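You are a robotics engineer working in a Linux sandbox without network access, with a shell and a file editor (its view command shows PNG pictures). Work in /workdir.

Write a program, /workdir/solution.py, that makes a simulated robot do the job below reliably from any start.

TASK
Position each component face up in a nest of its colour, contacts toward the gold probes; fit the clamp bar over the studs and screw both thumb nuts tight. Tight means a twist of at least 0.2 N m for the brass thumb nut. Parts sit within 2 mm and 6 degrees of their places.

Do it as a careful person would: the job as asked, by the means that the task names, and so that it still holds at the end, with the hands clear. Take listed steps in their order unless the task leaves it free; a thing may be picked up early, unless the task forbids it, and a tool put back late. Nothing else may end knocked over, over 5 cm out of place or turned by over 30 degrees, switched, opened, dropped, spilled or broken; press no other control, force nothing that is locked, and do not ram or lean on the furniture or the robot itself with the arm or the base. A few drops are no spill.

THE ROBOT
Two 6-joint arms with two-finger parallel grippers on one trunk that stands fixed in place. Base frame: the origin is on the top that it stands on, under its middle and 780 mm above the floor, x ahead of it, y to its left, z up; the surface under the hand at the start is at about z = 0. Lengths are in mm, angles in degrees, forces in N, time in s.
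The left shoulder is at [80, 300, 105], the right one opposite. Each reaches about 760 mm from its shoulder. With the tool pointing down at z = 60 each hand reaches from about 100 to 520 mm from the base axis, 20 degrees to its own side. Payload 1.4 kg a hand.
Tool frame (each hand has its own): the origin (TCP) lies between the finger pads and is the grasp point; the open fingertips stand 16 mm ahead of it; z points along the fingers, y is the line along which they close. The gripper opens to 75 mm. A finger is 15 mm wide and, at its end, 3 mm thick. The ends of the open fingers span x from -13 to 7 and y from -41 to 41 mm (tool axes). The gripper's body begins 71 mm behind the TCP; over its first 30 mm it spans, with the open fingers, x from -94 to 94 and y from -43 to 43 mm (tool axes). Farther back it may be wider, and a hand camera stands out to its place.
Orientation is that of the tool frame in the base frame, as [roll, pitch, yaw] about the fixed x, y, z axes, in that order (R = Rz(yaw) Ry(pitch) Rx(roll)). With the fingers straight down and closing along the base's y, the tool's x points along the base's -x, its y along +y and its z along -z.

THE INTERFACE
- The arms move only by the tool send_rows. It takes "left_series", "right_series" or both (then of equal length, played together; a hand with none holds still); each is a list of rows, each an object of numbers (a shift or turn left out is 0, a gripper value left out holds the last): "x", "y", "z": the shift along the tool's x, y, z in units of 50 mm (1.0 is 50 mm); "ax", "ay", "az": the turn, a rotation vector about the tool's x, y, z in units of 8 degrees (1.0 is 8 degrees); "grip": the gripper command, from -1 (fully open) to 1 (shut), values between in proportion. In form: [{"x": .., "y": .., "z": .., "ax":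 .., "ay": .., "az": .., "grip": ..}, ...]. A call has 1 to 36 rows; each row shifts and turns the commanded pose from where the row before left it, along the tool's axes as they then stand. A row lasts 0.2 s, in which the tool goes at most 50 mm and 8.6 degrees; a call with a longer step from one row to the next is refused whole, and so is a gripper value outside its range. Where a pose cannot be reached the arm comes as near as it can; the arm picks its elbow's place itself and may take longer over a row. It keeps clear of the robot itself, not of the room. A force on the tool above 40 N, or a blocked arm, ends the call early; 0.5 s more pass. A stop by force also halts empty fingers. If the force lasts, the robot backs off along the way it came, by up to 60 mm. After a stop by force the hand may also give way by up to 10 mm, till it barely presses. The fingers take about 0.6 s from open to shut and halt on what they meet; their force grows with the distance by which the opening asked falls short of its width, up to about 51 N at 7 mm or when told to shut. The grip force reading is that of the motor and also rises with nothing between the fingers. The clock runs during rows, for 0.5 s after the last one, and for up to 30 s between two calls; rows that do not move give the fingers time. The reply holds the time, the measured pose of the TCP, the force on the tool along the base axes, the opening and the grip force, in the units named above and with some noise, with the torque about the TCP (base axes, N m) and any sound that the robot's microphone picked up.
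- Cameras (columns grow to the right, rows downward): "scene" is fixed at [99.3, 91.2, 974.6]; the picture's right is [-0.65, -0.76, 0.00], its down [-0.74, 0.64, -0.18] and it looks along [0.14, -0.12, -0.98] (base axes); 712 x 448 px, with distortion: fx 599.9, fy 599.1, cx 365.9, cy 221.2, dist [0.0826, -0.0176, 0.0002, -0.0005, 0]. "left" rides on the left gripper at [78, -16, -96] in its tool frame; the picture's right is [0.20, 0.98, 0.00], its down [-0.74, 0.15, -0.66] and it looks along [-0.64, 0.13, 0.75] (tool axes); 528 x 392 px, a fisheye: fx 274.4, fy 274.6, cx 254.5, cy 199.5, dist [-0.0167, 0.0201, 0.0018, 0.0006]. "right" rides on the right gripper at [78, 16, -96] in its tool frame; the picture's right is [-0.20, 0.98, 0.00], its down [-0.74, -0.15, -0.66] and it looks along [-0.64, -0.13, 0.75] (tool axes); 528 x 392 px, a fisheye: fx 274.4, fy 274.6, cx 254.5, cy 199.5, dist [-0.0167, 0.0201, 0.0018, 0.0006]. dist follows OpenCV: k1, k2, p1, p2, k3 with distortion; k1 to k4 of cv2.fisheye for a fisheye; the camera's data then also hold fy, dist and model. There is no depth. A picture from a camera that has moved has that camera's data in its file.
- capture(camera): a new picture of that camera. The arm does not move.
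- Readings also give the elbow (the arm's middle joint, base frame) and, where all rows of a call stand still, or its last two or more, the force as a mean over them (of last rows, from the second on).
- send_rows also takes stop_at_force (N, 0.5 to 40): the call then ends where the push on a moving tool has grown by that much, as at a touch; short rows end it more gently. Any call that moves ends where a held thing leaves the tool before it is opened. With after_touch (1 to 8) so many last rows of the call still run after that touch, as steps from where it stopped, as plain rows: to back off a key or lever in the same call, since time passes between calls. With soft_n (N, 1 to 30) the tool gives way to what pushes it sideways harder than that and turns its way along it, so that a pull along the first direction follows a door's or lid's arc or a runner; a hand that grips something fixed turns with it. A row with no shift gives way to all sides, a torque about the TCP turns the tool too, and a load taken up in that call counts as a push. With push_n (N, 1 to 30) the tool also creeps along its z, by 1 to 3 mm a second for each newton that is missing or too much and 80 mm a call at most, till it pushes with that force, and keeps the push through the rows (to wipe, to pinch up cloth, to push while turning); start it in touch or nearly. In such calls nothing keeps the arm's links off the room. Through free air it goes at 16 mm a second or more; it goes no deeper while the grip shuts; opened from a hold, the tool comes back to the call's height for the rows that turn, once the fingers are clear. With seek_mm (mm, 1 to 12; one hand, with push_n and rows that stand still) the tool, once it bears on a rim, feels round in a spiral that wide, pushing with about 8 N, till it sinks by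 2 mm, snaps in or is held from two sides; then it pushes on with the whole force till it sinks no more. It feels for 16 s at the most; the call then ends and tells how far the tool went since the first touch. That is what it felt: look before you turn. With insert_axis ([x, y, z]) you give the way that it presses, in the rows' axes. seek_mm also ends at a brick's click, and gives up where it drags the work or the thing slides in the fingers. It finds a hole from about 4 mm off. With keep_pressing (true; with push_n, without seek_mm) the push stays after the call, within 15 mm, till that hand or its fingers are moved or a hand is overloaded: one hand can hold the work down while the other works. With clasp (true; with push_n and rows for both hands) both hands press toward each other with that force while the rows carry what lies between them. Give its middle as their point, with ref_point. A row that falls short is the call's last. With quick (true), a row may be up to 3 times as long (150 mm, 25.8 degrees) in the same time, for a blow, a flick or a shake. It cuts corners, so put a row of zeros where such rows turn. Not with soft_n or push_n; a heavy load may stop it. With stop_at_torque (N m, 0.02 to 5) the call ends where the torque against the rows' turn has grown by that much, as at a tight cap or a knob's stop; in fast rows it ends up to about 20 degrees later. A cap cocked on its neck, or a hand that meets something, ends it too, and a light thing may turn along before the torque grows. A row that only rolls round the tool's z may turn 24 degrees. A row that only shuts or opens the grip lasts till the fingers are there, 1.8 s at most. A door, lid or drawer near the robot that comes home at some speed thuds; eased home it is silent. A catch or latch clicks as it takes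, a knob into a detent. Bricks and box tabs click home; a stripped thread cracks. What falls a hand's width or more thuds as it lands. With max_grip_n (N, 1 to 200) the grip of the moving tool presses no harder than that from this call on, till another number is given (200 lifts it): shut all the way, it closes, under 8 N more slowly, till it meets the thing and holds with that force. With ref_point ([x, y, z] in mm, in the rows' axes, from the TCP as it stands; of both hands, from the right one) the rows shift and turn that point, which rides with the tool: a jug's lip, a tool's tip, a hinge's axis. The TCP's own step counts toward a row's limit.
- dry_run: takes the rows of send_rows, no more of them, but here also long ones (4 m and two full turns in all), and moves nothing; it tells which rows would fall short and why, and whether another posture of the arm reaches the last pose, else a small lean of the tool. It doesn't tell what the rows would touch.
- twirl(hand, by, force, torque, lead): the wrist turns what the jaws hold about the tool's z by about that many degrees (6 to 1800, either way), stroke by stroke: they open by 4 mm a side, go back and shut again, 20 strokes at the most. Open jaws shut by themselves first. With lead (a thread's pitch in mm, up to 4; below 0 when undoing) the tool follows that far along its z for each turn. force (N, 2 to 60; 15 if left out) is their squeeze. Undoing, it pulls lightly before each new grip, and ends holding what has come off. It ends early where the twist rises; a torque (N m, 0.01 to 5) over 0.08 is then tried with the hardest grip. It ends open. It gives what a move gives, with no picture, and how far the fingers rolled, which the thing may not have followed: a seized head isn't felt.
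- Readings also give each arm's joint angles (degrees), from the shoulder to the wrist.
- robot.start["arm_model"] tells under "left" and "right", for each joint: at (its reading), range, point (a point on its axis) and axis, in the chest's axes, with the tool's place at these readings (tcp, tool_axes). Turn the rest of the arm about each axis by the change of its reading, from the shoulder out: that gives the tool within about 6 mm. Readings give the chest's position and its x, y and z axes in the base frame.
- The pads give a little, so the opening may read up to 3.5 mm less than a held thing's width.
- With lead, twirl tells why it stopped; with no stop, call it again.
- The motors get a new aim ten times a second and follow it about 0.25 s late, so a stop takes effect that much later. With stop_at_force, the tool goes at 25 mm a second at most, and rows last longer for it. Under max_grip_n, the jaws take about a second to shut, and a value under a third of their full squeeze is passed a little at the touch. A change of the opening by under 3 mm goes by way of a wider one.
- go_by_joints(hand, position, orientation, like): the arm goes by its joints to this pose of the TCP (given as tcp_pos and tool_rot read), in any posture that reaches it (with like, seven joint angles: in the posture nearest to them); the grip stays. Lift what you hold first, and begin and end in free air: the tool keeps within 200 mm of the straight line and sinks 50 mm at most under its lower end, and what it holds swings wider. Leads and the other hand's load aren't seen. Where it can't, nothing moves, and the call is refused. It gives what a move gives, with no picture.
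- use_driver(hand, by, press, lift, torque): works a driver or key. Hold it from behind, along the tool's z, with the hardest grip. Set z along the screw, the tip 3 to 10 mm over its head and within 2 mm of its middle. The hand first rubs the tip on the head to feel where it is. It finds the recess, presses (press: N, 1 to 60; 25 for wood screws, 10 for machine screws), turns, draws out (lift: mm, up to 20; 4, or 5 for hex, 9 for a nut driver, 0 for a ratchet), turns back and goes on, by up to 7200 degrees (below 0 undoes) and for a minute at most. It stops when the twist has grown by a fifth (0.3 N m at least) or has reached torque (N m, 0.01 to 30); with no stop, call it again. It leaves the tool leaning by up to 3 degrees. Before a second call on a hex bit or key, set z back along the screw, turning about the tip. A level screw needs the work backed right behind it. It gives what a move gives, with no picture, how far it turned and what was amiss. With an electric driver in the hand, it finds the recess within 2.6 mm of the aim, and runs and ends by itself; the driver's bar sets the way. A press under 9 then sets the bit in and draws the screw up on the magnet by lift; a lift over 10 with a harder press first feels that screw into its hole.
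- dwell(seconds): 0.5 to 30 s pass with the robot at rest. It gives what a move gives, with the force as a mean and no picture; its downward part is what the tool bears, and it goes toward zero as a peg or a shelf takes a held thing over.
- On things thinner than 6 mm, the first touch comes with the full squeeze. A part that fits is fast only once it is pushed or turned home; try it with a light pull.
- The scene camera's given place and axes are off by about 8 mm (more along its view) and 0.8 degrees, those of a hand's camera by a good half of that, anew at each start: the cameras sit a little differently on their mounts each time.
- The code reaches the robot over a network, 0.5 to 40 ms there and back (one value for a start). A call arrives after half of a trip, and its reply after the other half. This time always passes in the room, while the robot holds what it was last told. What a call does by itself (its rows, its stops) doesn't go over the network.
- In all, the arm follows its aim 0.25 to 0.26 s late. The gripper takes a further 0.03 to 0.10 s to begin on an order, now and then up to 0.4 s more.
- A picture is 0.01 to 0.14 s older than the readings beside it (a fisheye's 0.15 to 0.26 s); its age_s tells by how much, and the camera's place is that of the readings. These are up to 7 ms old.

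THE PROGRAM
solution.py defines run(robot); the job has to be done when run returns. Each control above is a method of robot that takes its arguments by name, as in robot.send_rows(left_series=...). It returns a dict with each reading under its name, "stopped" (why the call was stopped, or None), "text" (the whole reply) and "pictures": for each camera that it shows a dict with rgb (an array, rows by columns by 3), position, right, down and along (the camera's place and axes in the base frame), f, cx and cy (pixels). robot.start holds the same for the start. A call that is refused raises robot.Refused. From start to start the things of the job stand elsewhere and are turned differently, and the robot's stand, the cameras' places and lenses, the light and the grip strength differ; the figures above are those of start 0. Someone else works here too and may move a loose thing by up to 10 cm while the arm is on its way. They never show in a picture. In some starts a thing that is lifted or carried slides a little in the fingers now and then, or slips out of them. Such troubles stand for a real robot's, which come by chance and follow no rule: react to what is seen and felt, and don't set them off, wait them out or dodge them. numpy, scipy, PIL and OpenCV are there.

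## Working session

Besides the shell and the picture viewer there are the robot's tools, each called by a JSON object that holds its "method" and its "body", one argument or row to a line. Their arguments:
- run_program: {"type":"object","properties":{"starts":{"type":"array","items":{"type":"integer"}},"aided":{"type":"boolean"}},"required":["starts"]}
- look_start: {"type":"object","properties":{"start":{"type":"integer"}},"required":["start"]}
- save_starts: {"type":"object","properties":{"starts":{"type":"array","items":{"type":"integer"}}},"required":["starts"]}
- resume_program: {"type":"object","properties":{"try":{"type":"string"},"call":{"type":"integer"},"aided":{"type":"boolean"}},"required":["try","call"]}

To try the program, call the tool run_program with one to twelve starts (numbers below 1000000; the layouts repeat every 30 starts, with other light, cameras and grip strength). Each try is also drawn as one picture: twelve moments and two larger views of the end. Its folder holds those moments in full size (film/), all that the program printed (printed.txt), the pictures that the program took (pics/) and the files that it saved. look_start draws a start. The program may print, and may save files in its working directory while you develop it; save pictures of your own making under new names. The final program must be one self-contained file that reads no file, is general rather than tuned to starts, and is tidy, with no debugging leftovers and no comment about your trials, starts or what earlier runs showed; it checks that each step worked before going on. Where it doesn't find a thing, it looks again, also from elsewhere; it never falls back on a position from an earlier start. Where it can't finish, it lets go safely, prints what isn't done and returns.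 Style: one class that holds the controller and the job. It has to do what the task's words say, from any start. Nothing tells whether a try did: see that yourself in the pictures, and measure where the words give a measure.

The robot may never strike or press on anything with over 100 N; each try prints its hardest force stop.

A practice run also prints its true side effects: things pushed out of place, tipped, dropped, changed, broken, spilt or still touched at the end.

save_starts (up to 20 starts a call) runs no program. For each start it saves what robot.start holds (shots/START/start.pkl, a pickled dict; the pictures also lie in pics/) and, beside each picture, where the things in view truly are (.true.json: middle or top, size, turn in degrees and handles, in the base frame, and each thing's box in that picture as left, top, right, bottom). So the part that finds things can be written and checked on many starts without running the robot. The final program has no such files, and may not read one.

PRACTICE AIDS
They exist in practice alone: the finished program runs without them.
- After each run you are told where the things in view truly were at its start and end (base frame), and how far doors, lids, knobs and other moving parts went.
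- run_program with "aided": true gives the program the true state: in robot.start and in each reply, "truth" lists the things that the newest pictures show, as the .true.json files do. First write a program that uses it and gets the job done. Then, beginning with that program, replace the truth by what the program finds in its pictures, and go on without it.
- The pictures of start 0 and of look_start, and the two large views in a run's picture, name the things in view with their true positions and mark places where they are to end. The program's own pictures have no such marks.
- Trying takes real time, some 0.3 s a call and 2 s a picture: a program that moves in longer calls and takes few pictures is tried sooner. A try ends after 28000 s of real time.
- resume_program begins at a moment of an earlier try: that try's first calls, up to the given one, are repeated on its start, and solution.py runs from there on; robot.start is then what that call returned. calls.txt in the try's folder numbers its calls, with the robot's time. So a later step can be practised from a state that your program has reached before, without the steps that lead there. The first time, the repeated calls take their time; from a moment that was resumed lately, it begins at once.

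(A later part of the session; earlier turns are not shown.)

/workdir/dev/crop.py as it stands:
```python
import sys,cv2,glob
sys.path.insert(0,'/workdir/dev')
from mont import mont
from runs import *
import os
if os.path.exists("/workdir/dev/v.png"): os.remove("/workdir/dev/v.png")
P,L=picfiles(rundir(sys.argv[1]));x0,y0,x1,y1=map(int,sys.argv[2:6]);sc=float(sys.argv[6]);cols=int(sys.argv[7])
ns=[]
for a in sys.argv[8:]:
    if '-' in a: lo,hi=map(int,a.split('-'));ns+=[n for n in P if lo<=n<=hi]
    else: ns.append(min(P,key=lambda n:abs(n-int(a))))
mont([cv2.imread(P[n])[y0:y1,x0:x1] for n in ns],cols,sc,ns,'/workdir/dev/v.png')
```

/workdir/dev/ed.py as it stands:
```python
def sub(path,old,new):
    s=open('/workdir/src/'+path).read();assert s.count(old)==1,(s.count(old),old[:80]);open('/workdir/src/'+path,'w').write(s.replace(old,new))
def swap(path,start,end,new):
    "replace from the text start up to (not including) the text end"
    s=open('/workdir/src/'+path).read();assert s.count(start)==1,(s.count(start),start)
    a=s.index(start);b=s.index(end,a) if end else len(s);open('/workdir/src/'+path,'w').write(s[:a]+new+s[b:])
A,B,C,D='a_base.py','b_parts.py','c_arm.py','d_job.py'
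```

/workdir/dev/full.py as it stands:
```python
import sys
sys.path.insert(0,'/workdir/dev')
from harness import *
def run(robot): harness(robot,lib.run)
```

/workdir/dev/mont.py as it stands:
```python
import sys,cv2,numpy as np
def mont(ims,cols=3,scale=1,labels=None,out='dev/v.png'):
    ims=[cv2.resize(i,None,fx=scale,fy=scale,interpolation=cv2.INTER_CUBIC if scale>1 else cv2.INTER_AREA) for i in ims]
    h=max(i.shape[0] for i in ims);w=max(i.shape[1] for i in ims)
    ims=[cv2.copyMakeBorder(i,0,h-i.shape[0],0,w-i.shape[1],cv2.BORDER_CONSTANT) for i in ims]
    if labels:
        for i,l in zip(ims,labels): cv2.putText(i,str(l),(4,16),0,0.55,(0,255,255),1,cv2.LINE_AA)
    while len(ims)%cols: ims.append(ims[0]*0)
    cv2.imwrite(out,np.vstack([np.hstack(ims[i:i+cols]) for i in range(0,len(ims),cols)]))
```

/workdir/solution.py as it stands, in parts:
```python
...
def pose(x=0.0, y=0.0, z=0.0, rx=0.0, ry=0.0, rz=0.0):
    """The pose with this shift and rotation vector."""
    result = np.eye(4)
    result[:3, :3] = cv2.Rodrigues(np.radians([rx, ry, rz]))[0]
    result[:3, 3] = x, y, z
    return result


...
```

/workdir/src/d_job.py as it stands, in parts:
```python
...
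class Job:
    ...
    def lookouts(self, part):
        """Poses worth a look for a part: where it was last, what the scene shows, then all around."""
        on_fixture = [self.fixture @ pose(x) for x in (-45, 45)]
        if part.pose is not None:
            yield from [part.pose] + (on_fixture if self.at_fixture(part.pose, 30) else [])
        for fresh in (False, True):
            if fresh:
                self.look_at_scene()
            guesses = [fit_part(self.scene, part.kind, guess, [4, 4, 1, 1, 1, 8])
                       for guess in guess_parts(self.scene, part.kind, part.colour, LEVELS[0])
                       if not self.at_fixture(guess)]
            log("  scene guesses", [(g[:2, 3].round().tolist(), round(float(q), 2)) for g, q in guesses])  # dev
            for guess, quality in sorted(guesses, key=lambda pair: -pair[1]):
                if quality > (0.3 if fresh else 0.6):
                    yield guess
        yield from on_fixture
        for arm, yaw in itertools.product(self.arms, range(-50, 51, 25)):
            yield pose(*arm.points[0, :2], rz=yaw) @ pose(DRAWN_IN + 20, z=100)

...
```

```bash
cd /workdir; grep -E "FIT|lookout|scene gu|cand|chosen" runs/039_start40/out.txt | cut -c1-150 | head -70;python3 dev/crop.py 039_start40 0 0 712 448 1.6 1 5
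```

```text
[5 9] FIT red component
[5 9]   scene guesses [([167.0, 344.0], 0.77)]
[34 46]   lookout [166.62 344.16   2.16] left
[34 46]    cand [164.69 348.67   2.03   0.45  -1.07  23.29] 0.99
[34 46]    cand [325.59 270.31  -3.65  -1.7   -0.28 -81.27] 0.99
[148 46]   chosen ('l', 270, 23, 18, 0, 24, 0.17, (18, 0.07), None, -32)
[176 86]   lookout [280.29 164.94   2.04] left
[176 86]    cand [279.72 173.68  -0.18   1.1   -1.2   19.23] 0.99
[176 86]    cand [327.34 269.19   0.31  -1.03   1.5  -80.12] 0.99
[176 86]    cand [280.47 167.1    2.28   0.02  -0.32  18.13] 0.9
[176 86]    cand [280.45 167.11   2.31   0.15  -0.26  18.09] 0.9
[181 86]   chosen ('l', 0, 0, 0, 0, 37, 0.0, (37, 0.0), 20, 45)
[224 128] FIT yellow component
[224 128]   scene guesses [([595.0, 345.0], 0.84), ([191.0, 417.0], 0.86)]
[229 135]   lookout [190.88 417.11   2.07] left
[229 135]    cand [190.04 417.01   2.93   2.66   0.05 135.46] 0.99
[229 135]    cand [190.04 417.01   2.93   2.66   0.05 135.46] 0.99
[229 135]    cand [190.04 417.     2.93   2.66   0.05 135.46] 0.99
[234 135]   chosen ('l', 0, 0, 0, 0, 30, 0.06, (50, 0.31), 20, 36)
[278 186] FIT yellow component
[278 186]   scene guesses [([593.0, 344.0], 0.84)]
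[282 197]   scene guesses [([598.0, 344.0], 0.85), ([183.0, 539.0], 0.85)]
[286 200]   lookout [183.06 539.39   2.08] left
[286 200]    cand [ 179.49  540.64   -1.81    1.98    0.62 -134.95] 1.0
[286 200]    cand [ 179.49  540.66   -1.83    1.99    0.63 -134.95] 1.0
[286 200]    cand [ 179.49  540.66   -1.84    2.      0.63 -134.95] 1.0
[289 200]   chosen ('l', 270, 0, 0, 0, 37, 0.09, (6, 0.47), None, 7)
[320 237]   lookout [280.81 209.01   1.6 ] left
[320 237]    cand [282.54 209.24  -1.51   0.83  -1.68  30.49] 0.99
[320 237]    cand [282.55 209.24  -1.52   0.83  -1.69  30.49] 0.99
[320 237]    cand [282.54 209.24  -1.5    0.83  -1.68  30.49] 0.99
[323 237]   chosen ('l', 0, 0, 0, 0, 37, 0.0, (39, 0.01), 20, 45)
[366 279] FIT blue component
[366 279]   scene guesses [([272.0, 490.0], 0.54), ([222.0, 349.0], 0.68)]
[370 284]   lookout [221.94 349.23   2.23] left
[370 284]    cand [225.47 350.12   1.45   1.44  -2.45 -12.14] 0.99
[370 284]    cand [225.43 350.09   1.51   1.36  -2.4  -12.14] 0.99
[370 284]    cand [225.42 350.09   1.53   1.34  -2.39 -12.14] 0.99
[375 284]   chosen ('l', 0, 0, 0, 0, 34, 0.15, (57, 0.13), 20, 22)
[421 331] FIT blue component
[421 331]   scene guesses [([272.0, 490.0], 0.54)]
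[426 343]   scene guesses [([275.0, 489.0], 0.52)]
[430 347]   lookout [274.98 488.74   2.02] left
[430 347]    cand [274.53 490.82   3.2    4.22  -1.23  81.21] 0.98
[430 347]    cand [274.38 490.65   3.54   4.31  -0.94  81.23] 0.98
[430 347]    cand [274.38 490.65   3.54   4.31  -0.94  81.23] 0.98
[433 347]   chosen ('l', 180, 0, 18, 0, 4, 0.44, (6, 0.36), None, -74)
[460 385]   lookout [279.52 210.2    1.15] left
[460 385]    cand [277.32 215.24  -2.27  -0.98   1.16 137.47] 0.99
[463 385]   chosen ('l', 180, 0, 0, 0, 38, 0.0, (24, 0.0), 6, 41)
[509 434] FIT red component
[509 434]   scene guesses []
[513 445]   scene guesses []
[517 452]   lookout [181.06 106.55   0.  ] left
[517 452]    cand [203.1  110.72  26.38  -0.69  -1.39   7.24] 0.98
[517 452]    cand [203.64 110.31  25.56  -1.23  -1.83   7.37] 0.98
[517 452]    cand [202.4  111.23  27.44  -0.1   -0.77   7.01] 0.98
[520 456]   lookout [170.27 195.91   0.  ] left
[520 456]    cand [ 148.21  193.14   41.68    7.37    1.99 -155.88] 0.84
[520 456]    cand [ 156.12  190.76   22.58   -1.59   -3.21 -177.79] 0.8
[520 456]    cand [169.87 194.02   4.91  -4.68 -12.62  96.75] 0.74
[520 456]    cand [191.53 138.5   40.37   0.82  -3.28   7.38] 0.74
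[520 456]    cand [179.23 152.46  61.28   7.43   7.68  -2.89] 0.73
[552 501]   lookout [ 330. -200.    0.] right
[555 504]   lookout [330. -40.   0.] right
[561 516]   lookout [330. 120.   0.] left
[561 516]    cand [329.03 269.83  -0.96  -0.43   0.52 -80.58] 0.99
[564 519]   lookout [327.95 268.53   1.24] left
[564 519]    cand [326.22 270.96  -1.52  -0.46   0.56 -80.87] 1.0
[564 519]    cand [326.2  270.96  -1.5   -0.47   0.57 -80.87] 1.0
```

View /workdir/dev/v.png

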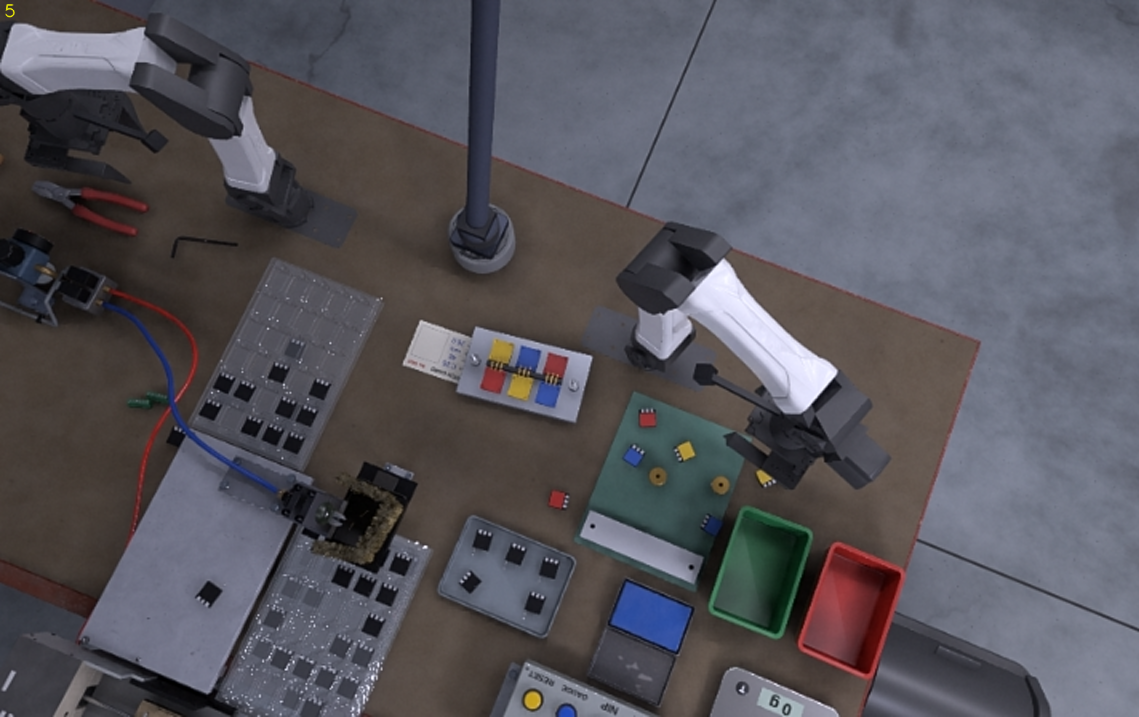

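```bash
cd /workdir/dev; python3 - <<'E'
from ed import *
sub(D,'''range(-50, 51, 25)):
            yield pose(*arm.points[0, :2], rz=yaw) @''','''range(75, -51, -25)):
            yield pose(*arm.points[0, :2], rz=yaw * np.sign(arm.points[0, 1])) @''')
E
cd ..; cp dev/full.py solution.py
```

```text
(no output)
```

{"method": "run_program", "body": {
  "starts": [62,60,61,63,65,66,67,68,69,70,72,52],
  "aided": true
}}

```text
start 62: the program ran to its end; ended at 1042 s after 840 calls; force stops 0; side effects: none; picture: runs/047_start62/film.png
truly, at the start (base frame, mm): test fixture middle [235.0, 120.0, 28.0], turned -27.0 degrees; red component middle [211.0, 270.0, 7.0], turned 137.0 degrees; blue component middle [250.0, 414.0, 7.0], turned -125.0 degrees; yellow component middle [329.0, 255.0, 7.0], turned 97.0 degrees; blue component middle [331.0, 400.0, 7.0], turned -73.0 degrees; yellow component middle [398.0, 214.0, 3.0], turned -139.0 degrees; red component middle [270.0, 348.0, 7.0], turned 122.0 degrees; clamp bar middle [390.0, 348.0, 9.0], turned -90.0 degrees; brass thumb nut middle [227.0, 490.0, 9.0], turned 154.0 degrees; brass thumb nut middle [270.0, 240.0, 11.0], turned 179.0 degrees; air hose middle [439.0, -333.0, 82.0]; finished component middle [401.0, -307.0, 27.0], turned -90.0 degrees; finished component middle [401.0, -274.0, 27.0], turned -91.0 degrees; finished component middle [444.0, -306.0, 27.0], turned -91.0 degrees; finished component middle [358.0, -241.0, 27.0], turned -88.0 degrees; finished component middle [444.0, -240.0, 27.0], turned -88.0 degrees
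truly, at the end (base frame, mm): test fixture middle [236.0, 109.0, 28.0], turned -33.0 degrees; red component middle [188.0, 113.0, 29.0], turned 147.0 degrees; blue component middle [213.0, 151.0, 29.0], turned -33.0 degrees; yellow component middle [248.0, 128.0, 29.0], turned -33.0 degrees; blue component middle [224.0, 90.0, 29.0], turned 147.0 degrees; yellow component middle [258.0, 67.0, 29.0], turned 146.0 degrees; red component middle [283.0, 105.0, 29.0], turned -33.0 degrees; clamp bar middle [236.0, 109.0, 38.0], turned 147.0 degrees; brass thumb nut middle [172.0, 150.0, 51.0], turned -60.0 degrees; brass thumb nut middle [299.0, 67.0, 51.0], turned -79.0 degrees; hex key middle [225.0, -440.0, 3.0], turned -75.0 degrees; pliers middle [217.0, -631.0, 8.0], turned -86.0 degrees; parts mat middle [300.0, 348.0, 2.0], turned -90.0 degrees; good bin middle [360.0, 510.0, 30.0], turned -88.0 degrees; pressure knob middle [350.0, -630.0, 112.0], turned to 200.0 degrees (shut 0.0, open 280.0); reject bin middle [360.0, 640.0, 30.0], turned -90.0 degrees
truly, parts that move: pressure knob turns from 0 (shut) to 280 (open) degrees: 200 at the start, 200 to 200 on the way, 200 at the end; first near bristle tuft turns from 0 (shut) to 50 (open) degrees: 0 at the start, 0 to 0 on the way, 0 at the end; first near bristle tips slides from 0 (shut) to 28 (open) mm: -0 at the start, -0 to -0 on the way, -0 at the end; second near bristle tuft turns from 0 (shut) to 50 (open) degrees: -0 at the start, -0 to -0 on the way, -0 at the end; second near bristle tips slides from 0 (shut) to 28 (open) mm: -0 at the start, -0 to -0 on the way, -0 at the end; first left bristle tuft turns from 0 (shut) to 50 (open) degrees: 0 at the start, 0 to 0 on the way, 0 at the end; pressure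 needle turns from 0 (shut) to 270 (open) degrees: 135 at the start, 135 to 135 on the way, 135 at the end; first left bristle tips slides from 0 (shut) to 28 (open) mm: -0 at the start, -0 to -0 on the way, -0 at the end
seating a blue component: it is no longer where it was seen
Done.

start 60: the program ran to its end; ended at 1392 s after 1209 calls; force stops 0; side effects: none; picture: runs/047_start60/film.png
truly, at the start (base frame, mm): test fixture middle [195.0, -64.0, 28.0], turned -155.0 degrees; red component middle [162.0, 88.0, 7.0], turned -66.0 degrees; blue component middle [266.0, 123.0, 7.0], turned 92.0 degrees; yellow component middle [419.0, 104.0, 3.0], turned -121.0 degrees; blue component middle [282.0, 189.0, 7.0], turned 135.0 degrees; yellow component middle [335.0, -41.0, 3.0], turned 7.0 degrees; red component middle [343.0, 32.0, 3.0], turned 76.0 degrees; clamp bar middle [340.0, 148.0, 9.0], turned -90.0 degrees; brass thumb nut middle [209.0, 194.0, 13.0], turned 56.0 degrees; brass thumb nut middle [163.0, 253.0, 9.0], turned 4.0 degrees; second near bristle tuft middle [414.0, -238.0, 115.0], turned to -0.0 degrees (shut 0.0, open 50.0); finished component middle [308.0, -375.0, 27.0], turned -89.0 degrees; second near bristle tips middle [414.0, -238.0, 147.0], slid to -0.0 (shut 0.0, open 28.0); finished component middle [351.0, -375.0, 27.0], turned -90.0 degrees; parts scale tare button middle [464.0, 345.0, 19.0], slid to -0.0 (shut 0.0, open 2.0); good bin middle [310.0, 310.0, 30.0], turned -88.0 degrees
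truly, at the end (base frame, mm): test fixture middle [195.0, -64.0, 28.0], turned -155.0 degrees; red component middle [166.0, -102.0, 29.0], turned -155.0 degrees; blue component middle [186.0, -44.0, 29.0], turned 25.0 degrees; yellow component middle [204.0, -85.0, 29.0], turned -155.0 degrees; blue component middle [242.0, -67.0, 29.0], turned -155.0 degrees; yellow component middle [148.0, -62.0, 29.0], turned 25.0 degrees; red component middle [224.0, -26.0, 29.0], turned 25.0 degrees; clamp bar middle [195.0, -65.0, 38.0], turned -155.0 degrees; brass thumb nut middle [264.0, -32.0, 51.0], turned -139.0 degrees; brass thumb nut middle [126.0, -96.0, 51.0], turned 1.0 degrees; finished component middle [265.0, -441.0, 10.0], turned -89.0 degrees; upper front blister tray middle [287.0, -441.0, 26.0], turned -90.0 degrees; blister tray middle [287.0, -441.0, 9.0], turned -90.0 degrees; hex key middle [175.0, -640.0, 3.0], turned -75.0 degrees; finished component middle [308.0, -441.0, 27.0], turned -88.0 degrees; reject bin middle [310.0, 440.0, 30.0], turned -90.0 degrees
truly, parts that move: second near bristle tuft turns from 0 (shut) to 50 (open) degrees: -0 at the start, -0 to -0 on the way, -0 at the end; second near bristle tips slides from 0 (shut) to 28 (open) mm: -0 at the start, -0 to -0 on the way, -0 at the end; parts scale tare button slides from 0 (shut) to 2 (open) mm: -0 at the start, -0 to -0 on the way, -0 at the end; first near bristle tuft turns from 0 (shut) to 50 (open) degrees: 0 at the start, 0 to 0 on the way, 0 at the end; first near bristle tips slides from 0 (shut) to 28 (open) mm: -0 at the start, -0 to -0 on the way, -0 at the end; first left bristle tuft turns from 0 (shut) to 50 (open) degrees: 0 at the start, 0 to 0 on the way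, 0 at the end; reset button slides from 0 (shut) to 4 (open) mm: -0 at the start, -0 to -0 on the way, -0 at the end
fitting the clamp bar: it does not go into its place
fitting the clamp bar: there is no room to put it down
fitting the clamp bar: there is no room to put it down
fitting the clamp bar: there is no room to put it down
fitting the clamp bar: it is not in the fingers
fitting the clamp bar: it has shifted in the fingers
tightening a thumb nut: it is no longer where it was seen
tightening a thumb nut: it is no longer where it was seen
Done.

start 61: the program ran to its end; ended at 981 s after 782 calls; force stops 0; side effects: none; picture: runs/047_start61/film.png
truly, at the start (base frame, mm): test fixture middle [227.0, -63.0, 29.0], turned -141.0 degrees; red component middle [464.0, 158.0, 3.0], turned -139.0 degrees; blue component middle [283.0, 219.0, 7.0], turned -96.0 degrees; yellow component middle [334.0, 274.0, 7.0], turned -162.0 degrees; blue component middle [238.0, 176.0, 7.0], turned 136.0 degrees; yellow component middle [233.0, 344.0, 3.0], turned 139.0 degrees; red component middle [316.0, 106.0, 7.0], turned 0.0 degrees; clamp bar middle [390.0, 198.0, 9.0], turned -90.0 degrees; brass thumb nut middle [403.0, 51.0, 9.0], turned -34.0 degrees; brass thumb nut middle [302.0, 148.0, 13.0], turned 74.0 degrees; finished component middle [401.0, -325.0, 27.0], turned -90.0 degrees; finished component middle [358.0, -325.0, 27.0], turned -89.0 degrees; finished component middle [444.0, -324.0, 27.0], turned -90.0 degrees; finished component middle [401.0, -358.0, 27.0], turned -89.0 degrees; finished component middle [444.0, -357.0, 27.0], turned -89.0 degrees; second near bristle tuft middle [464.0, -188.0, 115.0], turned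 to -0.0 degrees (shut 0.0, open 50.0)
truly, at the end (base frame, mm): test fixture middle [227.0, -63.0, 29.0], turned -141.0 degrees; red component middle [209.0, -107.0, 30.0], turned -141.0 degrees; blue component middle [273.0, -54.0, 29.0], turned -141.0 degrees; yellow component middle [241.0, -81.0, 30.0], turned -141.0 degrees; blue component middle [213.0, -46.0, 29.0], turned 39.0 degrees; yellow component middle [180.0, -72.0, 29.0], turned 39.0 degrees; red component middle [245.0, -19.0, 29.0], turned 39.0 degrees; clamp bar middle [227.0, -63.0, 38.0], turned -141.0 degrees; brass thumb nut middle [168.0, -111.0, 52.0], turned 113.0 degrees; brass thumb nut middle [286.0, -15.0, 52.0], turned -162.0 degrees; hex key middle [225.0, -590.0, 3.0], turned -75.0 degrees; finished component middle [315.0, -391.0, 10.0], turned -89.0 degrees; reject bin middle [360.0, 490.0, 30.0], turned -90.0 degrees; upper front blister tray middle [337.0, -391.0, 26.0], turned -90.0 degrees; blister tray middle [337.0, -391.0, 9.0], turned -90.0 degrees; good bin middle [360.0, 360.0, 30.0], turned -88.0 degrees
truly, parts that move: second near bristle tuft turns from 0 (shut) to 50 (open) degrees: -0 at the start, -0 to -0 on the way, -0 at the end; first near bristle tuft turns from 0 (shut) to 50 (open) degrees: 0 at the start, 0 to 0 on the way, 0 at the end; first near bristle tips slides from 0 (shut) to 28 (open) mm: -0 at the start, -0 to -0 on the way, -0 at the end; parts scale tare button slides from 0 (shut) to 2 (open) mm: -0 at the start, -0 to -0 on the way, -0 at the end; first left bristle tuft turns from 0 (shut) to 50 (open) degrees: 0 at the start, 0 to 0 on the way, 0 at the end; first left bristle tips slides from 0 (shut) to 28 (open) mm: -0 at the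 start, -0 to -0 on the way, -0 at the end; gauge button slides from 0 (shut) to 4 (open) mm: -0 at the start, -0 to -0 on the way, -0 at the end
Done.

start 63: the program ran to its end; ended at 976 s after 780 calls; force stops 0; side effects: none; picture: runs/047_start63/film.png
truly, at the start (base frame, mm): test fixture middle [220.0, 100.0, 28.0], turned 0.0 degrees; red component middle [162.0, 288.0, 7.0], turned -66.0 degrees; blue component middle [197.0, 468.0, 3.0], turned -108.0 degrees; yellow component middle [200.0, 359.0, 7.0], turned -122.0 degrees; blue component middle [240.0, 273.0, 7.0], turned 49.0 degrees; yellow component middle [288.0, 263.0, 7.0], turned 106.0 degrees; red component middle [245.0, 316.0, 7.0], turned -84.0 degrees; clamp bar middle [340.0, 348.0, 9.0], turned -90.0 degrees; brass thumb nut middle [216.0, 189.0, 9.0], turned -174.0 degrees; brass thumb nut middle [348.0, 209.0, 9.0], turned -35.0 degrees; air hose middle [389.0, -333.0, 82.0]; finished component middle [394.0, -306.0, 27.0], turned -91.0 degrees; finished component middle [351.0, -307.0, 27.0], turned -90.0 degrees; finished component middle [351.0, -274.0, 27.0], turned -91.0 degrees; finished component middle [394.0, -240.0, 27.0], turned -88.0 degrees; raw component middle [418.0, 237.0, 7.0], turned -83.0 degrees
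truly, at the end (base frame, mm): test fixture middle [220.0, 100.0, 28.0], turned 0.0 degrees; red component middle [263.0, 123.0, 29.0], turned 0.0 degrees; blue component middle [220.0, 77.0, 29.0], turned -180.0 degrees; yellow component middle [262.0, 78.0, 29.0], turned -179.0 degrees; blue component middle [179.0, 122.0, 29.0], turned 0.0 degrees; yellow component middle [220.0, 123.0, 29.0], turned 1.0 degrees; red component middle [178.0, 78.0, 29.0], turned -180.0 degrees; clamp bar middle [220.0, 100.0, 38.0], turned -180.0 degrees; brass thumb nut middle [144.0, 100.0, 51.0], turned -148.0 degrees; brass thumb nut middle [296.0, 100.0, 51.0], turned -94.0 degrees; hex key middle [175.0, -440.0, 3.0], turned -75.0 degrees; pliers middle [167.0, -631.0, 8.0], turned -86.0 degrees; parts mat middle [250.0, 348.0, 2.0], turned -90.0 degrees; good bin middle [310.0, 510.0, 30.0], turned -88.0 degrees; pressure knob middle [300.0, -630.0, 112.0], turned to 200.0 degrees (shut 0.0, open 280.0); reject bin middle [310.0, 640.0, 30.0], turned -90.0 degrees
truly, parts that move: first near bristle tuft turns from 0 (shut) to 50 (open) degrees: 0 at the start, 0 to 0 on the way, 0 at the end; first near bristle tips slides from 0 (shut) to 28 (open) mm: -0 at the start, -0 to -0 on the way, -0 at the end; first left bristle tuft turns from 0 (shut) to 50 (open) degrees: 0 at the start, 0 to 0 on the way, 0 at the end; pressure knob turns from 0 (shut) to 280 (open) degrees: 200 at the start, 200 to 200 on the way, 200 at the end; second near bristle tuft turns from 0 (shut) to 50 (open) degrees: -0 at the start, -0 to -0 on the way, -0 at the end; second near bristle tips slides from 0 (shut) to 28 (open) mm: -0 at the start, -0 to -0 on the way, -0 at the end; first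 left bristle tips slides from 0 (shut) to 28 (open) mm: -0 at the start, -0 to -0 on the way, -0 at the end
seating a red component: there is no room to put it down
Done.

start 65: the program ran to its end; ended at 1061 s after 867 calls; force stops 0; side effects: none; picture: runs/047_start65/film.png
truly, at the start (base frame, mm): test fixture middle [278.0, 140.0, 28.0], turned 96.0 degrees; red component middle [274.0, 287.0, 7.0], turned 166.0 degrees; blue component middle [243.0, 405.0, 7.0], turned 142.0 degrees; yellow component middle [210.0, 346.0, 7.0], turned 73.0 degrees; blue component middle [390.0, 218.0, 3.0], turned -38.0 degrees; yellow component middle [238.0, 489.0, 3.0], turned -131.0 degrees; red component middle [380.0, 152.0, 3.0], turned -81.0 degrees; clamp bar middle [390.0, 348.0, 9.0], turned -90.0 degrees; brass thumb nut middle [335.0, 427.0, 13.0], turned 2.0 degrees; brass thumb nut middle [327.0, 314.0, 13.0], turned -90.0 degrees; air hose middle [439.0, -333.0, 82.0]; finished component middle [401.0, -307.0, 27.0], turned -90.0 degrees; finished component middle [401.0, -274.0, 27.0], turned -91.0 degrees; finished component middle [444.0, -306.0, 27.0], turned -91.0 degrees; finished component middle [358.0, -241.0, 27.0], turned -88.0 degrees; finished component middle [444.0, -240.0, 27.0], turned -88.0 degrees
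truly, at the end (base frame, mm): test fixture middle [278.0, 140.0, 28.0], turned 96.0 degrees; red component middle [252.0, 180.0, 29.0], turned 96.0 degrees; blue component middle [300.0, 142.0, 29.0], turned -84.0 degrees; yellow component middle [256.0, 138.0, 29.0], turned 96.0 degrees; blue component middle [260.0, 96.0, 29.0], turned 96.0 degrees; yellow component middle [296.0, 184.0, 29.0], turned -84.0 degrees; red component middle [305.0, 100.0, 29.0], turned -84.0 degrees; clamp bar middle [278.0, 140.0, 38.0], turned 96.0 degrees; brass thumb nut middle [271.0, 216.0, 51.0], turned -31.0 degrees; brass thumb nut middle [286.0, 64.0, 51.0], turned -151.0 degrees; hex key middle [225.0, -440.0, 3.0], turned -75.0 degrees; pliers middle [217.0, -631.0, 8.0], turned -86.0 degrees; parts mat middle [300.0, 348.0, 2.0], turned -90.0 degrees; good bin middle [360.0, 510.0, 30.0], turned -88.0 degrees; pressure knob middle [350.0, -630.0, 112.0], turned to 200.0 degrees (shut 0.0, open 280.0); reject bin middle [360.0, 640.0, 30.0], turned -90.0 degrees
truly, parts that move: first near bristle tuft turns from 0 (shut) to 50 (open) degrees: 0 at the start, -0.6 to 0 on the way, -0.6 at the end; first near bristle tips slides from 0 (shut) to 28 (open) mm: -0 at the start, -0 to -0 on the way, -0 at the end; first left bristle tuft turns from 0 (shut) to 50 (open) degrees: 0 at the start, 0 to 0 on the way, 0 at the end; pressure knob turns from 0 (shut) to 280 (open) degrees: 200 at the start, 200 to 200 on the way, 200 at the end; parts scale tare button slides from 0 (shut) to 2 (open) mm: -0 at the start, -0 to -0 on the way, -0 at the end; second near bristle tuft turns from 0 (shut) to 50 (open) degrees: -0 at the start, -1.3 to 0.1 on the way, 0.1 at the end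; second near bristle tips slides from 0 (shut) to 28 (open) mm: -0 at the start, -0 to -0 on the way, -0 at the end; first left bristle tips slides from 0 (shut) to 28 (open) mm: -0 at the start, -0 to -0 on the way, -0 at the end
seating a yellow component: it is no longer where it was seen
Done.

start 66: the program ran to its end; ended at 1035 s after 856 calls; force stops 0; side effects: none; picture: runs/047_start66/film.png
truly, at the start (base frame, mm): test fixture middle [223.0, 34.0, 28.0], turned 23.0 degrees; red component middle [223.0, 159.0, 7.0], turned 107.0 degrees; blue component middle [225.0, 291.0, 7.0], turned 6.0 degrees; yellow component middle [242.0, 345.0, 7.0], turned -102.0 degrees; blue component middle [271.0, 169.0, 7.0], turned 28.0 degrees; yellow component middle [221.0, 394.0, 3.0], turned 85.0 degrees; red component middle [219.0, 204.0, 7.0], turned 91.0 degrees; clamp bar middle [390.0, 248.0, 9.0], turned -90.0 degrees; brass thumb nut middle [318.0, 322.0, 13.0], turned 176.0 degrees; brass thumb nut middle [341.0, 145.0, 11.0], turned 97.0 degrees; finished component middle [401.0, -308.0, 27.0], turned -89.0 degrees; finished component middle [401.0, -275.0, 27.0], turned -90.0 degrees; finished component middle [358.0, -275.0, 27.0], turned -89.0 degrees; finished component middle [444.0, -307.0, 27.0], turned -89.0 degrees; finished component middle [444.0, -274.0, 27.0], turned -90.0 degrees; finished component middle [358.0, -341.0, 27.0], turned -88.0 degrees
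truly, at the end (base frame, mm): test fixture middle [223.0, 35.0, 28.0], turned 23.0 degrees; red component middle [193.0, -3.0, 29.0], turned -157.0 degrees; blue component middle [231.0, 14.0, 29.0], turned -157.0 degrees; yellow component middle [270.0, 30.0, 29.0], turned -157.0 degrees; blue component middle [175.0, 39.0, 29.0], turned 23.0 degrees; yellow component middle [214.0, 55.0, 29.0], turned 23.0 degrees; red component middle [252.0, 72.0, 29.0], turned 23.0 degrees; clamp bar middle [223.0, 34.0, 38.0], turned 23.0 degrees; brass thumb nut middle [293.0, 64.0, 51.0], turned 74.0 degrees; brass thumb nut middle [153.0, 5.0, 51.0], turned -153.0 degrees; hex key middle [225.0, -540.0, 3.0], turned -75.0 degrees; reject bin middle [360.0, 540.0, 30.0], turned -90.0 degrees; pliers middle [217.0, -731.0, 8.0], turned -86.0 degrees; finished component middle [315.0, -341.0, 10.0], turned -89.0 degrees; good bin middle [360.0, 410.0, 30.0], turned -88.0 degrees; upper front blister tray middle [337.0, -341.0, 26.0], turned -90.0 degrees
truly, parts that move: first near bristle tuft turns from 0 (shut) to 50 (open) degrees: 0 at the start, -2.6 to 0 on the way, -2.6 at the end; first left bristle tuft turns from 0 (shut) to 50 (open) degrees: 0 at the start, 0 to 0.7 on the way, -0 at the end; first near bristle tips slides from 0 (shut) to 28 (open) mm: -0 at the start, -0 to -0 on the way, -0 at the end; first left bristle tips slides from 0 (shut) to 28 (open) mm: -0 at the start, -0 to -0 on the way, -0 at the end; parts scale tare button slides from 0 (shut) to 2 (open) mm: -0 at the start, -0 to -0 on the way, -0 at the end
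Done.

start 67: the program ran to its end; ended at 1165 s after 918 calls; force stops 0; side effects: none; picture: runs/047_start67/film.png
truly, at the start (base frame, mm): test fixture middle [228.0, -89.0, 28.0], turned 126.0 degrees; red component middle [207.0, 50.0, 7.0], turned -148.0 degrees; blue component middle [187.0, 221.0, 7.0], turned -54.0 degrees; yellow component middle [170.0, 276.0, 3.0], turned -33.0 degrees; blue component middle [284.0, 76.0, 7.0], turned -63.0 degrees; yellow component middle [293.0, 196.0, 7.0], turned -14.0 degrees; red component middle [220.0, 148.0, 7.0], turned 122.0 degrees; clamp bar middle [340.0, 148.0, 9.0], turned -90.0 degrees; brass thumb nut middle [435.0, 102.0, 9.0], turned 167.0 degrees; brass thumb nut middle [289.0, 143.0, 13.0], turned -24.0 degrees; finished component middle [308.0, -375.0, 27.0], turned -89.0 degrees; second near bristle tuft middle [414.0, -238.0, 115.0], turned to -0.0 degrees (shut 0.0, open 50.0); second near bristle tips middle [414.0, -238.0, 147.0], slid to -0.0 (shut 0.0, open 28.0); finished component middle [351.0, -375.0, 27.0], turned -90.0 degrees; parts scale tare button middle [464.0, 345.0, 19.0], slid to -0.0 (shut 0.0, open 2.0); good bin middle [310.0, 310.0, 30.0], turned -88.0 degrees
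truly, at the end (base frame, mm): test fixture middle [228.0, -89.0, 28.0], turned 126.0 degrees; red component middle [185.0, -69.0, 29.0], turned 127.0 degrees; blue component middle [235.0, -136.0, 29.0], turned 126.0 degrees; yellow component middle [210.0, -102.0, 29.0], turned 127.0 degrees; blue component middle [246.0, -75.0, 29.0], turned -54.0 degrees; yellow component middle [221.0, -42.0, 29.0], turned -54.0 degrees; red component middle [271.0, -110.0, 29.0], turned -54.0 degrees; clamp bar middle [228.0, -89.0, 38.0], turned 126.0 degrees; brass thumb nut middle [183.0, -28.0, 51.0], turned 82.0 degrees; brass thumb nut middle [273.0, -150.0, 51.0], turned -49.0 degrees; finished component middle [265.0, -441.0, 10.0], turned -89.0 degrees; upper front blister tray middle [287.0, -441.0, 26.0], turned -90.0 degrees; hex key middle [175.0, -640.0, 3.0], turned -75.0 degrees; reject bin middle [310.0, 440.0, 30.0], turned -90.0 degrees; blister tray middle [287.0, -441.0, 9.0], turned -90.0 degrees; finished component middle [308.0, -441.0, 27.0], turned -88.0 degrees
truly, parts that move: second near bristle tuft turns from 0 (shut) to 50 (open) degrees: -0 at the start, -0 to -0 on the way, -0 at the end; second near bristle tips slides from 0 (shut) to 28 (open) mm: -0 at the start, -0 to -0 on the way, -0 at the end; parts scale tare button slides from 0 (shut) to 2 (open) mm: -0 at the start, -0 to -0 on the way, -0 at the end; first near bristle tuft turns from 0 (shut) to 50 (open) degrees: 0 at the start, 0 to 0 on the way, 0 at the end; first near bristle tips slides from 0 (shut) to 28 (open) mm: -0 at the start, -0 to -0 on the way, -0 at the end; first left bristle tuft turns from 0 (shut) to 50 (open) degrees: 0 at the start, 0 to 0 on the way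, 0 at the end; first left bristle tips slides from 0 (shut) to 28 (open) mm: -0 at the start, -0 to -0 on the way, -0 at the end; gauge button slides from 0 (shut) to 4 (open) mm: -0 at the start, -0 to -0 on the way, -0 at the end
seating a yellow component: it is not in the fingers
tightening a thumb nut: the hand did not get to it
Done.

start 68: the program ran to its end; ended at 1215 s after 925 calls; force stops 0; side effects: none; picture: runs/047_start68/film.png
truly, at the start (base frame, mm): test fixture middle [183.0, -65.0, 28.0], turned 146.0 degrees; red component middle [172.0, 129.0, 7.0], turned -143.0 degrees; blue component middle [222.0, 100.0, 7.0], turned 109.0 degrees; yellow component middle [170.0, 188.0, 7.0], turned 43.0 degrees; blue component middle [333.0, -29.0, 3.0], turned -12.0 degrees; yellow component middle [281.0, 69.0, 7.0], turned -179.0 degrees; red component middle [174.0, 85.0, 7.0], turned -100.0 degrees; clamp bar middle [340.0, 148.0, 9.0], turned -90.0 degrees; brass thumb nut middle [269.0, 220.0, 13.0], turned 39.0 degrees; brass thumb nut middle [271.0, 139.0, 13.0], turned 101.0 degrees; second near bristle tuft middle [414.0, -238.0, 115.0], turned to -0.0 degrees (shut 0.0, open 50.0); parts scale tare button middle [464.0, 345.0, 19.0], slid to -0.0 (shut 0.0, open 2.0); second near bristle tips middle [414.0, -238.0, 147.0], slid to -0.0 (shut 0.0, open 28.0); finished component middle [308.0, -375.0, 27.0], turned -89.0 degrees; good bin middle [310.0, 310.0, 30.0], turned -88.0 degrees; finished component middle [351.0, -375.0, 27.0], turned -90.0 degrees
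truly, at the end (base frame, mm): test fixture middle [183.0, -65.0, 28.0], turned 146.0 degrees; red component middle [136.0, -60.0, 29.0], turned 146.0 degrees; blue component middle [205.0, -107.0, 29.0], turned 146.0 degrees; yellow component middle [161.0, -23.0, 29.0], turned -34.0 degrees; blue component middle [195.0, -46.0, 29.0], turned -34.0 degrees; yellow component middle [170.0, -84.0, 29.0], turned 146.0 degrees; red component middle [230.0, -70.0, 29.0], turned -34.0 degrees; clamp bar middle [183.0, -64.0, 38.0], turned -34.0 degrees; brass thumb nut middle [120.0, -23.0, 51.0], turned -160.0 degrees; brass thumb nut middle [246.0, -108.0, 51.0], turned 30.0 degrees; finished component middle [265.0, -441.0, 10.0], turned -89.0 degrees; upper front blister tray middle [287.0, -441.0, 26.0], turned -90.0 degrees; hex key middle [175.0, -640.0, 3.0], turned -75.0 degrees; blister tray middle [287.0, -441.0, 9.0], turned -90.0 degrees; finished component middle [308.0, -441.0, 27.0], turned -88.0 degrees; reject bin middle [310.0, 440.0, 30.0], turned -90.0 degrees
truly, parts that move: second near bristle tuft turns from 0 (shut) to 50 (open) degrees: -0 at the start, -0 to -0 on the way, -0 at the end; parts scale tare button slides from 0 (shut) to 2 (open) mm: -0 at the start, -0 to -0 on the way, -0 at the end; second near bristle tips slides from 0 (shut) to 28 (open) mm: -0 at the start, -0 to -0 on the way, -0 at the end; first near bristle tuft turns from 0 (shut) to 50 (open) degrees: 0 at the start, -12.5 to 0 on the way, -0 at the end; first near bristle tips slides from 0 (shut) to 28 (open) mm: -0 at the start, -0 to -0 on the way, -0 at the end; first left bristle tuft turns from 0 (shut) to 50 (open) degrees: 0 at the start, -4.4 to 0 on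 the way, 0 at the end; first left bristle tips slides from 0 (shut) to 28 (open) mm: -0 at the start, -0 to -0 on the way, -0 at the end
seating a yellow component: it is no longer where it was seen
Done.

start 69: the program ran to its end; ended at 1120 s after 886 calls; force stops 0; side effects: none; picture: runs/047_start69/film.png
truly, at the start (base frame, mm): test fixture middle [228.0, -68.0, 28.0], turned -91.0 degrees; red component middle [185.0, 253.0, 6.0], turned -80.0 degrees; blue component middle [256.0, 211.0, 7.0], turned -14.0 degrees; yellow component middle [160.0, 146.0, 7.0], turned 73.0 degrees; blue component middle [162.0, 65.0, 7.0], turned 101.0 degrees; yellow component middle [265.0, 75.0, 7.0], turned 83.0 degrees; red component middle [220.0, 148.0, 7.0], turned 122.0 degrees; clamp bar middle [340.0, 148.0, 9.0], turned -90.0 degrees; brass thumb nut middle [358.0, -17.0, 9.0], turned 7.0 degrees; brass thumb nut middle [276.0, 165.0, 13.0], turned 13.0 degrees; parts scale tare button middle [464.0, 345.0, 19.0], slid to -0.0 (shut 0.0, open 2.0); good bin middle [310.0, 310.0, 30.0], turned -88.0 degrees; second near bristle tuft middle [414.0, -238.0, 115.0], turned to -0.0 degrees (shut 0.0, open 50.0); finished component middle [308.0, -375.0, 27.0], turned -89.0 degrees; second near bristle tips middle [414.0, -238.0, 147.0], slid to -0.0 (shut 0.0, open 28.0); finished component middle [351.0, -375.0, 27.0], turned -90.0 degrees
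truly, at the end (base frame, mm): test fixture middle [228.0, -68.0, 28.0], turned -91.0 degrees; red component middle [206.0, -26.0, 29.0], turned 89.0 degrees; blue component middle [205.0, -67.0, 29.0], turned 89.0 degrees; yellow component middle [205.0, -110.0, 29.0], turned 88.0 degrees; blue component middle [251.0, -27.0, 29.0], turned -91.0 degrees; yellow component middle [250.0, -68.0, 29.0], turned -91.0 degrees; red component middle [250.0, -111.0, 29.0], turned -91.0 degrees; clamp bar middle [228.0, -68.0, 38.0], turned -91.0 degrees; brass thumb nut middle [226.0, -144.0, 51.0], turned -80.0 degrees; brass thumb nut middle [229.0, 8.0, 51.0], turned -153.0 degrees; finished component middle [265.0, -441.0, 10.0], turned -89.0 degrees; upper front blister tray middle [287.0, -441.0, 26.0], turned -90.0 degrees; blister tray middle [287.0, -441.0, 9.0], turned -90.0 degrees; reject bin middle [310.0, 440.0, 30.0], turned -90.0 degrees; hex key middle [175.0, -640.0, 3.0], turned -75.0 degrees; finished component middle [308.0, -441.0, 27.0], turned -88.0 degrees
truly, parts that move: parts scale tare button slides from 0 (shut) to 2 (open) mm: -0 at the start, -0 to -0 on the way, -0 at the end; second near bristle tuft turns from 0 (shut) to 50 (open) degrees: -0 at the start, -0 to -0 on the way, -0 at the end; second near bristle tips slides from 0 (shut) to 28 (open) mm: -0 at the start, -0 to -0 on the way, -0 at the end; first near bristle tuft turns from 0 (shut) to 50 (open) degrees: 0 at the start, 0 to 0 on the way, 0 at the end; first near bristle tips slides from 0 (shut) to 28 (open) mm: -0 at the start, -0 to -0 on the way, -0 at the end; first left bristle tuft turns from 0 (shut) to 50 (open) degrees: 0 at the start, 0 to 0 on the way, 0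 at the end; first left bristle tips slides from 0 (shut) to 28 (open) mm: -0 at the start, -0 to -0 on the way, -0 at the end
fitting the clamp bar: it is not in the fingers
tightening a thumb nut: it is no longer where it was seen
Done.

start 70: the program ran to its end; ended at 1233 s after 1205 calls; force stops 0; side effects: none; picture: runs/047_start70/film.png
truly, at the start (base frame, mm): test fixture middle [171.0, 144.0, 29.0], turned -82.0 degrees; red component middle [162.0, 338.0, 7.0], turned -66.0 degrees; blue component middle [273.0, 481.0, 7.0], turned -8.0 degrees; yellow component middle [188.0, 407.0, 7.0], turned 46.0 degrees; blue component middle [222.0, 340.0, 7.0], turned -102.0 degrees; yellow component middle [176.0, 530.0, 3.0], turned 137.0 degrees; red component middle [323.0, 262.0, 3.0], turned -170.0 degrees; clamp bar middle [340.0, 398.0, 9.0], turned -90.0 degrees; brass thumb nut middle [238.0, 383.0, 13.0], turned -86.0 degrees; brass thumb nut middle [215.0, 472.0, 13.0], turned 0.0 degrees; air hose middle [389.0, -283.0, 82.0]; finished component middle [394.0, -256.0, 27.0], turned -91.0 degrees; finished component middle [351.0, -257.0, 27.0], turned -90.0 degrees; terminal block middle [406.0, -343.0, 7.0], turned -82.0 degrees; air hose middle [487.0, -312.0, 34.0]; finished component middle [351.0, -224.0, 27.0], turned -91.0 degrees
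truly, at the end (base frame, mm): test fixture middle [171.0, 143.0, 29.0], turned -82.0 degrees; red component middle [143.0, 182.0, 29.0], turned 98.0 degrees; blue component middle [188.0, 188.0, 29.0], turned -82.0 degrees; yellow component middle [193.0, 147.0, 29.0], turned -83.0 degrees; blue component middle [149.0, 141.0, 29.0], turned 98.0 degrees; yellow component middle [154.0, 99.0, 30.0], turned 97.0 degrees; red component middle [199.0, 105.0, 30.0], turned -83.0 degrees; clamp bar middle [172.0, 143.0, 38.0], turned 98.0 degrees; brass thumb nut middle [181.0, 68.0, 52.0], turned 104.0 degrees; brass thumb nut middle [161.0, 219.0, 51.0], turned -118.0 degrees; pliers middle [167.0, -581.0, 8.0], turned -86.0 degrees; hex key middle [175.0, -390.0, 3.0], turned -75.0 degrees; pressure needle middle [258.0, -580.0, 84.0], turned to 135.0 degrees (shut 0.0, open 270.0); parts mat middle [250.0, 398.0, 2.0], turned -90.0 degrees; pressure knob middle [300.0, -580.0, 112.0], turned to 200.0 degrees (shut 0.0, open 280.0); good bin middle [313.0, 564.0, 30.0], turned -90.0 degrees
truly, parts that move: pressure knob turns from 0 (shut) to 280 (open) degrees: 200 at the start, 200 to 200 on the way, 200 at the end; first near bristle tips slides from 0 (shut) to 28 (open) mm: -0 at the start, -0 to -0 on the way, -0 at the end; first near bristle tuft turns from 0 (shut) to 50 (open) degrees: 0 at the start, 0 to 0 on the way, 0 at the end; first left bristle tuft turns from 0 (shut) to 50 (open) degrees: 0 at the start, 0 to 0 on the way, 0 at the end; first left bristle tips slides from 0 (shut) to 28 (open) mm: -0 at the start, -0 to -0 on the way, -0 at the end; second near bristle tips slides from 0 (shut) to 28 (open) mm: -0 at the start, -0 to -0 on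 the way, -0 at the end; second near bristle tuft turns from 0 (shut) to 50 (open) degrees: -0 at the start, -0 to -0 on the way, -0 at the end; air valve turns from 0 (shut) to 90 (open) degrees: 90 at the start, 90 to 90 on the way, 90 at the end
seating a red component: it is not in the fingers
Done.

start 72: the program ran to its end; ended at 1160 s after 943 calls; force stops 0; side effects: none; picture: runs/047_start72/film.png
truly, at the start (base frame, mm): test fixture middle [291.0, 98.0, 28.0], turned 156.0 degrees; red component middle [218.0, 403.0, 6.0], turned 176.0 degrees; blue component middle [270.0, 356.0, 7.0], turned -161.0 degrees; yellow component middle [246.0, 247.0, 7.0], turned -57.0 degrees; blue component middle [339.0, 368.0, 7.0], turned 52.0 degrees; yellow component middle [254.0, 447.0, 3.0], turned 91.0 degrees; red component middle [270.0, 298.0, 7.0], turned 122.0 degrees; clamp bar middle [390.0, 298.0, 9.0], turned -90.0 degrees; brass thumb nut middle [474.0, 260.0, 9.0], turned 75.0 degrees; brass thumb nut middle [327.0, 264.0, 13.0], turned -90.0 degrees; finished component middle [401.0, -324.0, 27.0], turned -91.0 degrees; finished component middle [401.0, -258.0, 27.0], turned -89.0 degrees; air hose middle [439.0, -383.0, 82.0]; finished component middle [358.0, -291.0, 27.0], turned -88.0 degrees; finished component middle [444.0, -290.0, 27.0], turned -88.0 degrees; finished component middle [401.0, -357.0, 27.0], turned -90.0 degrees
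truly, at the end (base frame, mm): test fixture middle [291.0, 98.0, 28.0], turned 156.0 degrees; red component middle [243.0, 94.0, 29.0], turned 156.0 degrees; blue component middle [320.0, 60.0, 29.0], turned 156.0 degrees; yellow component middle [282.0, 78.0, 29.0], turned 156.0 degrees; blue component middle [300.0, 119.0, 29.0], turned -24.0 degrees; yellow component middle [262.0, 135.0, 29.0], turned -24.0 degrees; red component middle [338.0, 101.0, 29.0], turned -24.0 degrees; clamp bar middle [290.0, 97.0, 38.0], turned 156.0 degrees; brass thumb nut middle [360.0, 67.0, 51.0], turned 17.0 degrees; brass thumb nut middle [221.0, 128.0, 51.0], turned -140.0 degrees; hex key middle [225.0, -490.0, 3.0], turned -75.0 degrees; pliers middle [217.0, -681.0, 8.0], turned -86.0 degrees; good bin middle [360.0, 460.0, 30.0], turned -88.0 degrees; parts mat middle [300.0, 298.0, 2.0], turned -90.0 degrees; finished component middle [315.0, -291.0, 10.0], turned -89.0 degrees; reject bin middle [360.0, 590.0, 30.0], turned -90.0 degrees
truly, parts that move: first near bristle tuft turns from 0 (shut) to 50 (open) degrees: 0 at the start, 0 to 0 on the way, 0 at the end; first near bristle tips slides from 0 (shut) to 28 (open) mm: -0 at the start, -0 to -0 on the way, -0 at the end; first left bristle tuft turns from 0 (shut) to 50 (open) degrees: 0 at the start, 0 to 0 on the way, 0 at the end; parts scale tare button slides from 0 (shut) to 2 (open) mm: -0 at the start, -0 to -0 on the way, -0 at the end; second near bristle tuft turns from 0 (shut) to 50 (open) degrees: -0 at the start, -0 to -0 on the way, -0 at the end; second near bristle tips slides from 0 (shut) to 28 (open) mm: -0 at the start, -0 to -0 on the way, -0 at the end; gauge button slides from 0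 (shut) to 4 (open) mm: -0 at the start, -0 to -0 on the way, -0 at the end; first left bristle tips slides from 0 (shut) to 28 (open) mm: -0 at the start, -0 to -0 on the way, -0 at the end
seating a red component: it does not go into its place
Done.

start 52: the program ran to its end; ended at 936 s after 754 calls; force stops 0; side effects: none; picture: runs/047_start52/film.png
truly, at the start (base frame, mm): test fixture middle [246.0, 140.0, 28.0], turned -109.0 degrees; red component middle [320.0, 271.0, 7.0], turned 179.0 degrees; blue component middle [223.0, 306.0, 7.0], turned -29.0 degrees; yellow component middle [360.0, 217.0, 3.0], turned 10.0 degrees; blue component middle [322.0, 420.0, 7.0], turned -86.0 degrees; yellow component middle [213.0, 408.0, 7.0], turned 8.0 degrees; red component middle [270.0, 348.0, 7.0], turned 122.0 degrees; clamp bar middle [390.0, 348.0, 9.0], turned -90.0 degrees; brass thumb nut middle [210.0, 495.0, 9.0], turned 150.0 degrees; brass thumb nut middle [321.0, 326.0, 13.0], turned -91.0 degrees; air hose middle [439.0, -333.0, 82.0]; finished component middle [401.0, -307.0, 27.0], turned -90.0 degrees; finished component middle [401.0, -274.0, 27.0], turned -91.0 degrees; finished component middle [444.0, -306.0, 27.0], turned -91.0 degrees; finished component middle [358.0, -241.0, 27.0], turned -88.0 degrees; finished component middle [444.0, -240.0, 27.0], turned -88.0 degrees
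truly, at the end (base frame, mm): test fixture middle [246.0, 140.0, 28.0], turned -110.0 degrees; red component middle [253.0, 93.0, 29.0], turned -110.0 degrees; blue component middle [225.0, 148.0, 29.0], turned 70.0 degrees; yellow component middle [211.0, 108.0, 29.0], turned 71.0 degrees; blue component middle [281.0, 172.0, 29.0], turned -110.0 degrees; yellow component middle [267.0, 132.0, 29.0], turned -109.0 degrees; red component middle [239.0, 187.0, 29.0], turned 70.0 degrees; clamp bar middle [246.0, 140.0, 38.0], turned 71.0 degrees; brass thumb nut middle [272.0, 212.0, 51.0], turned 125.0 degrees; brass thumb nut middle [221.0, 68.0, 51.0], turned 25.0 degrees; hex key middle [225.0, -440.0, 3.0], turned -75.0 degrees; pliers middle [217.0, -631.0, 8.0], turned -86.0 degrees; parts mat middle [300.0, 348.0, 2.0], turned -90.0 degrees; good bin middle [360.0, 510.0, 30.0], turned -88.0 degrees; pressure knob middle [350.0, -630.0, 112.0], turned to 200.0 degrees (shut 0.0, open 280.0); reject bin middle [360.0, 640.0, 30.0], turned -90.0 degrees
truly, parts that move: pressure knob turns from 0 (shut) to 280 (open) degrees: 200 at the start, 200 to 200 on the way, 200 at the end; first near bristle tuft turns from 0 (shut) to 50 (open) degrees: 0 at the start, 0 to 0 on the way, 0 at the end; parts scale tare button slides from 0 (shut) to 2 (open) mm: -0 at the start, -0 to -0 on the way, -0 at the end; first left bristle tuft turns from 0 (shut) to 50 (open) degrees: 0 at the start, 0 to 0 on the way, 0 at the end; first near bristle tips slides from 0 (shut) to 28 (open) mm: -0 at the start, -0 to -0 on the way, -0 at the end; first left bristle tips slides from 0 (shut) to 28 (open) mm: -0 at the start, -0 to -0 on the way, -0 at the end; second near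 bristle tuft turns from 0 (shut) to 50 (open) degrees: -0 at the start, -0 to -0 on the way, -0 at the end
Done.
```

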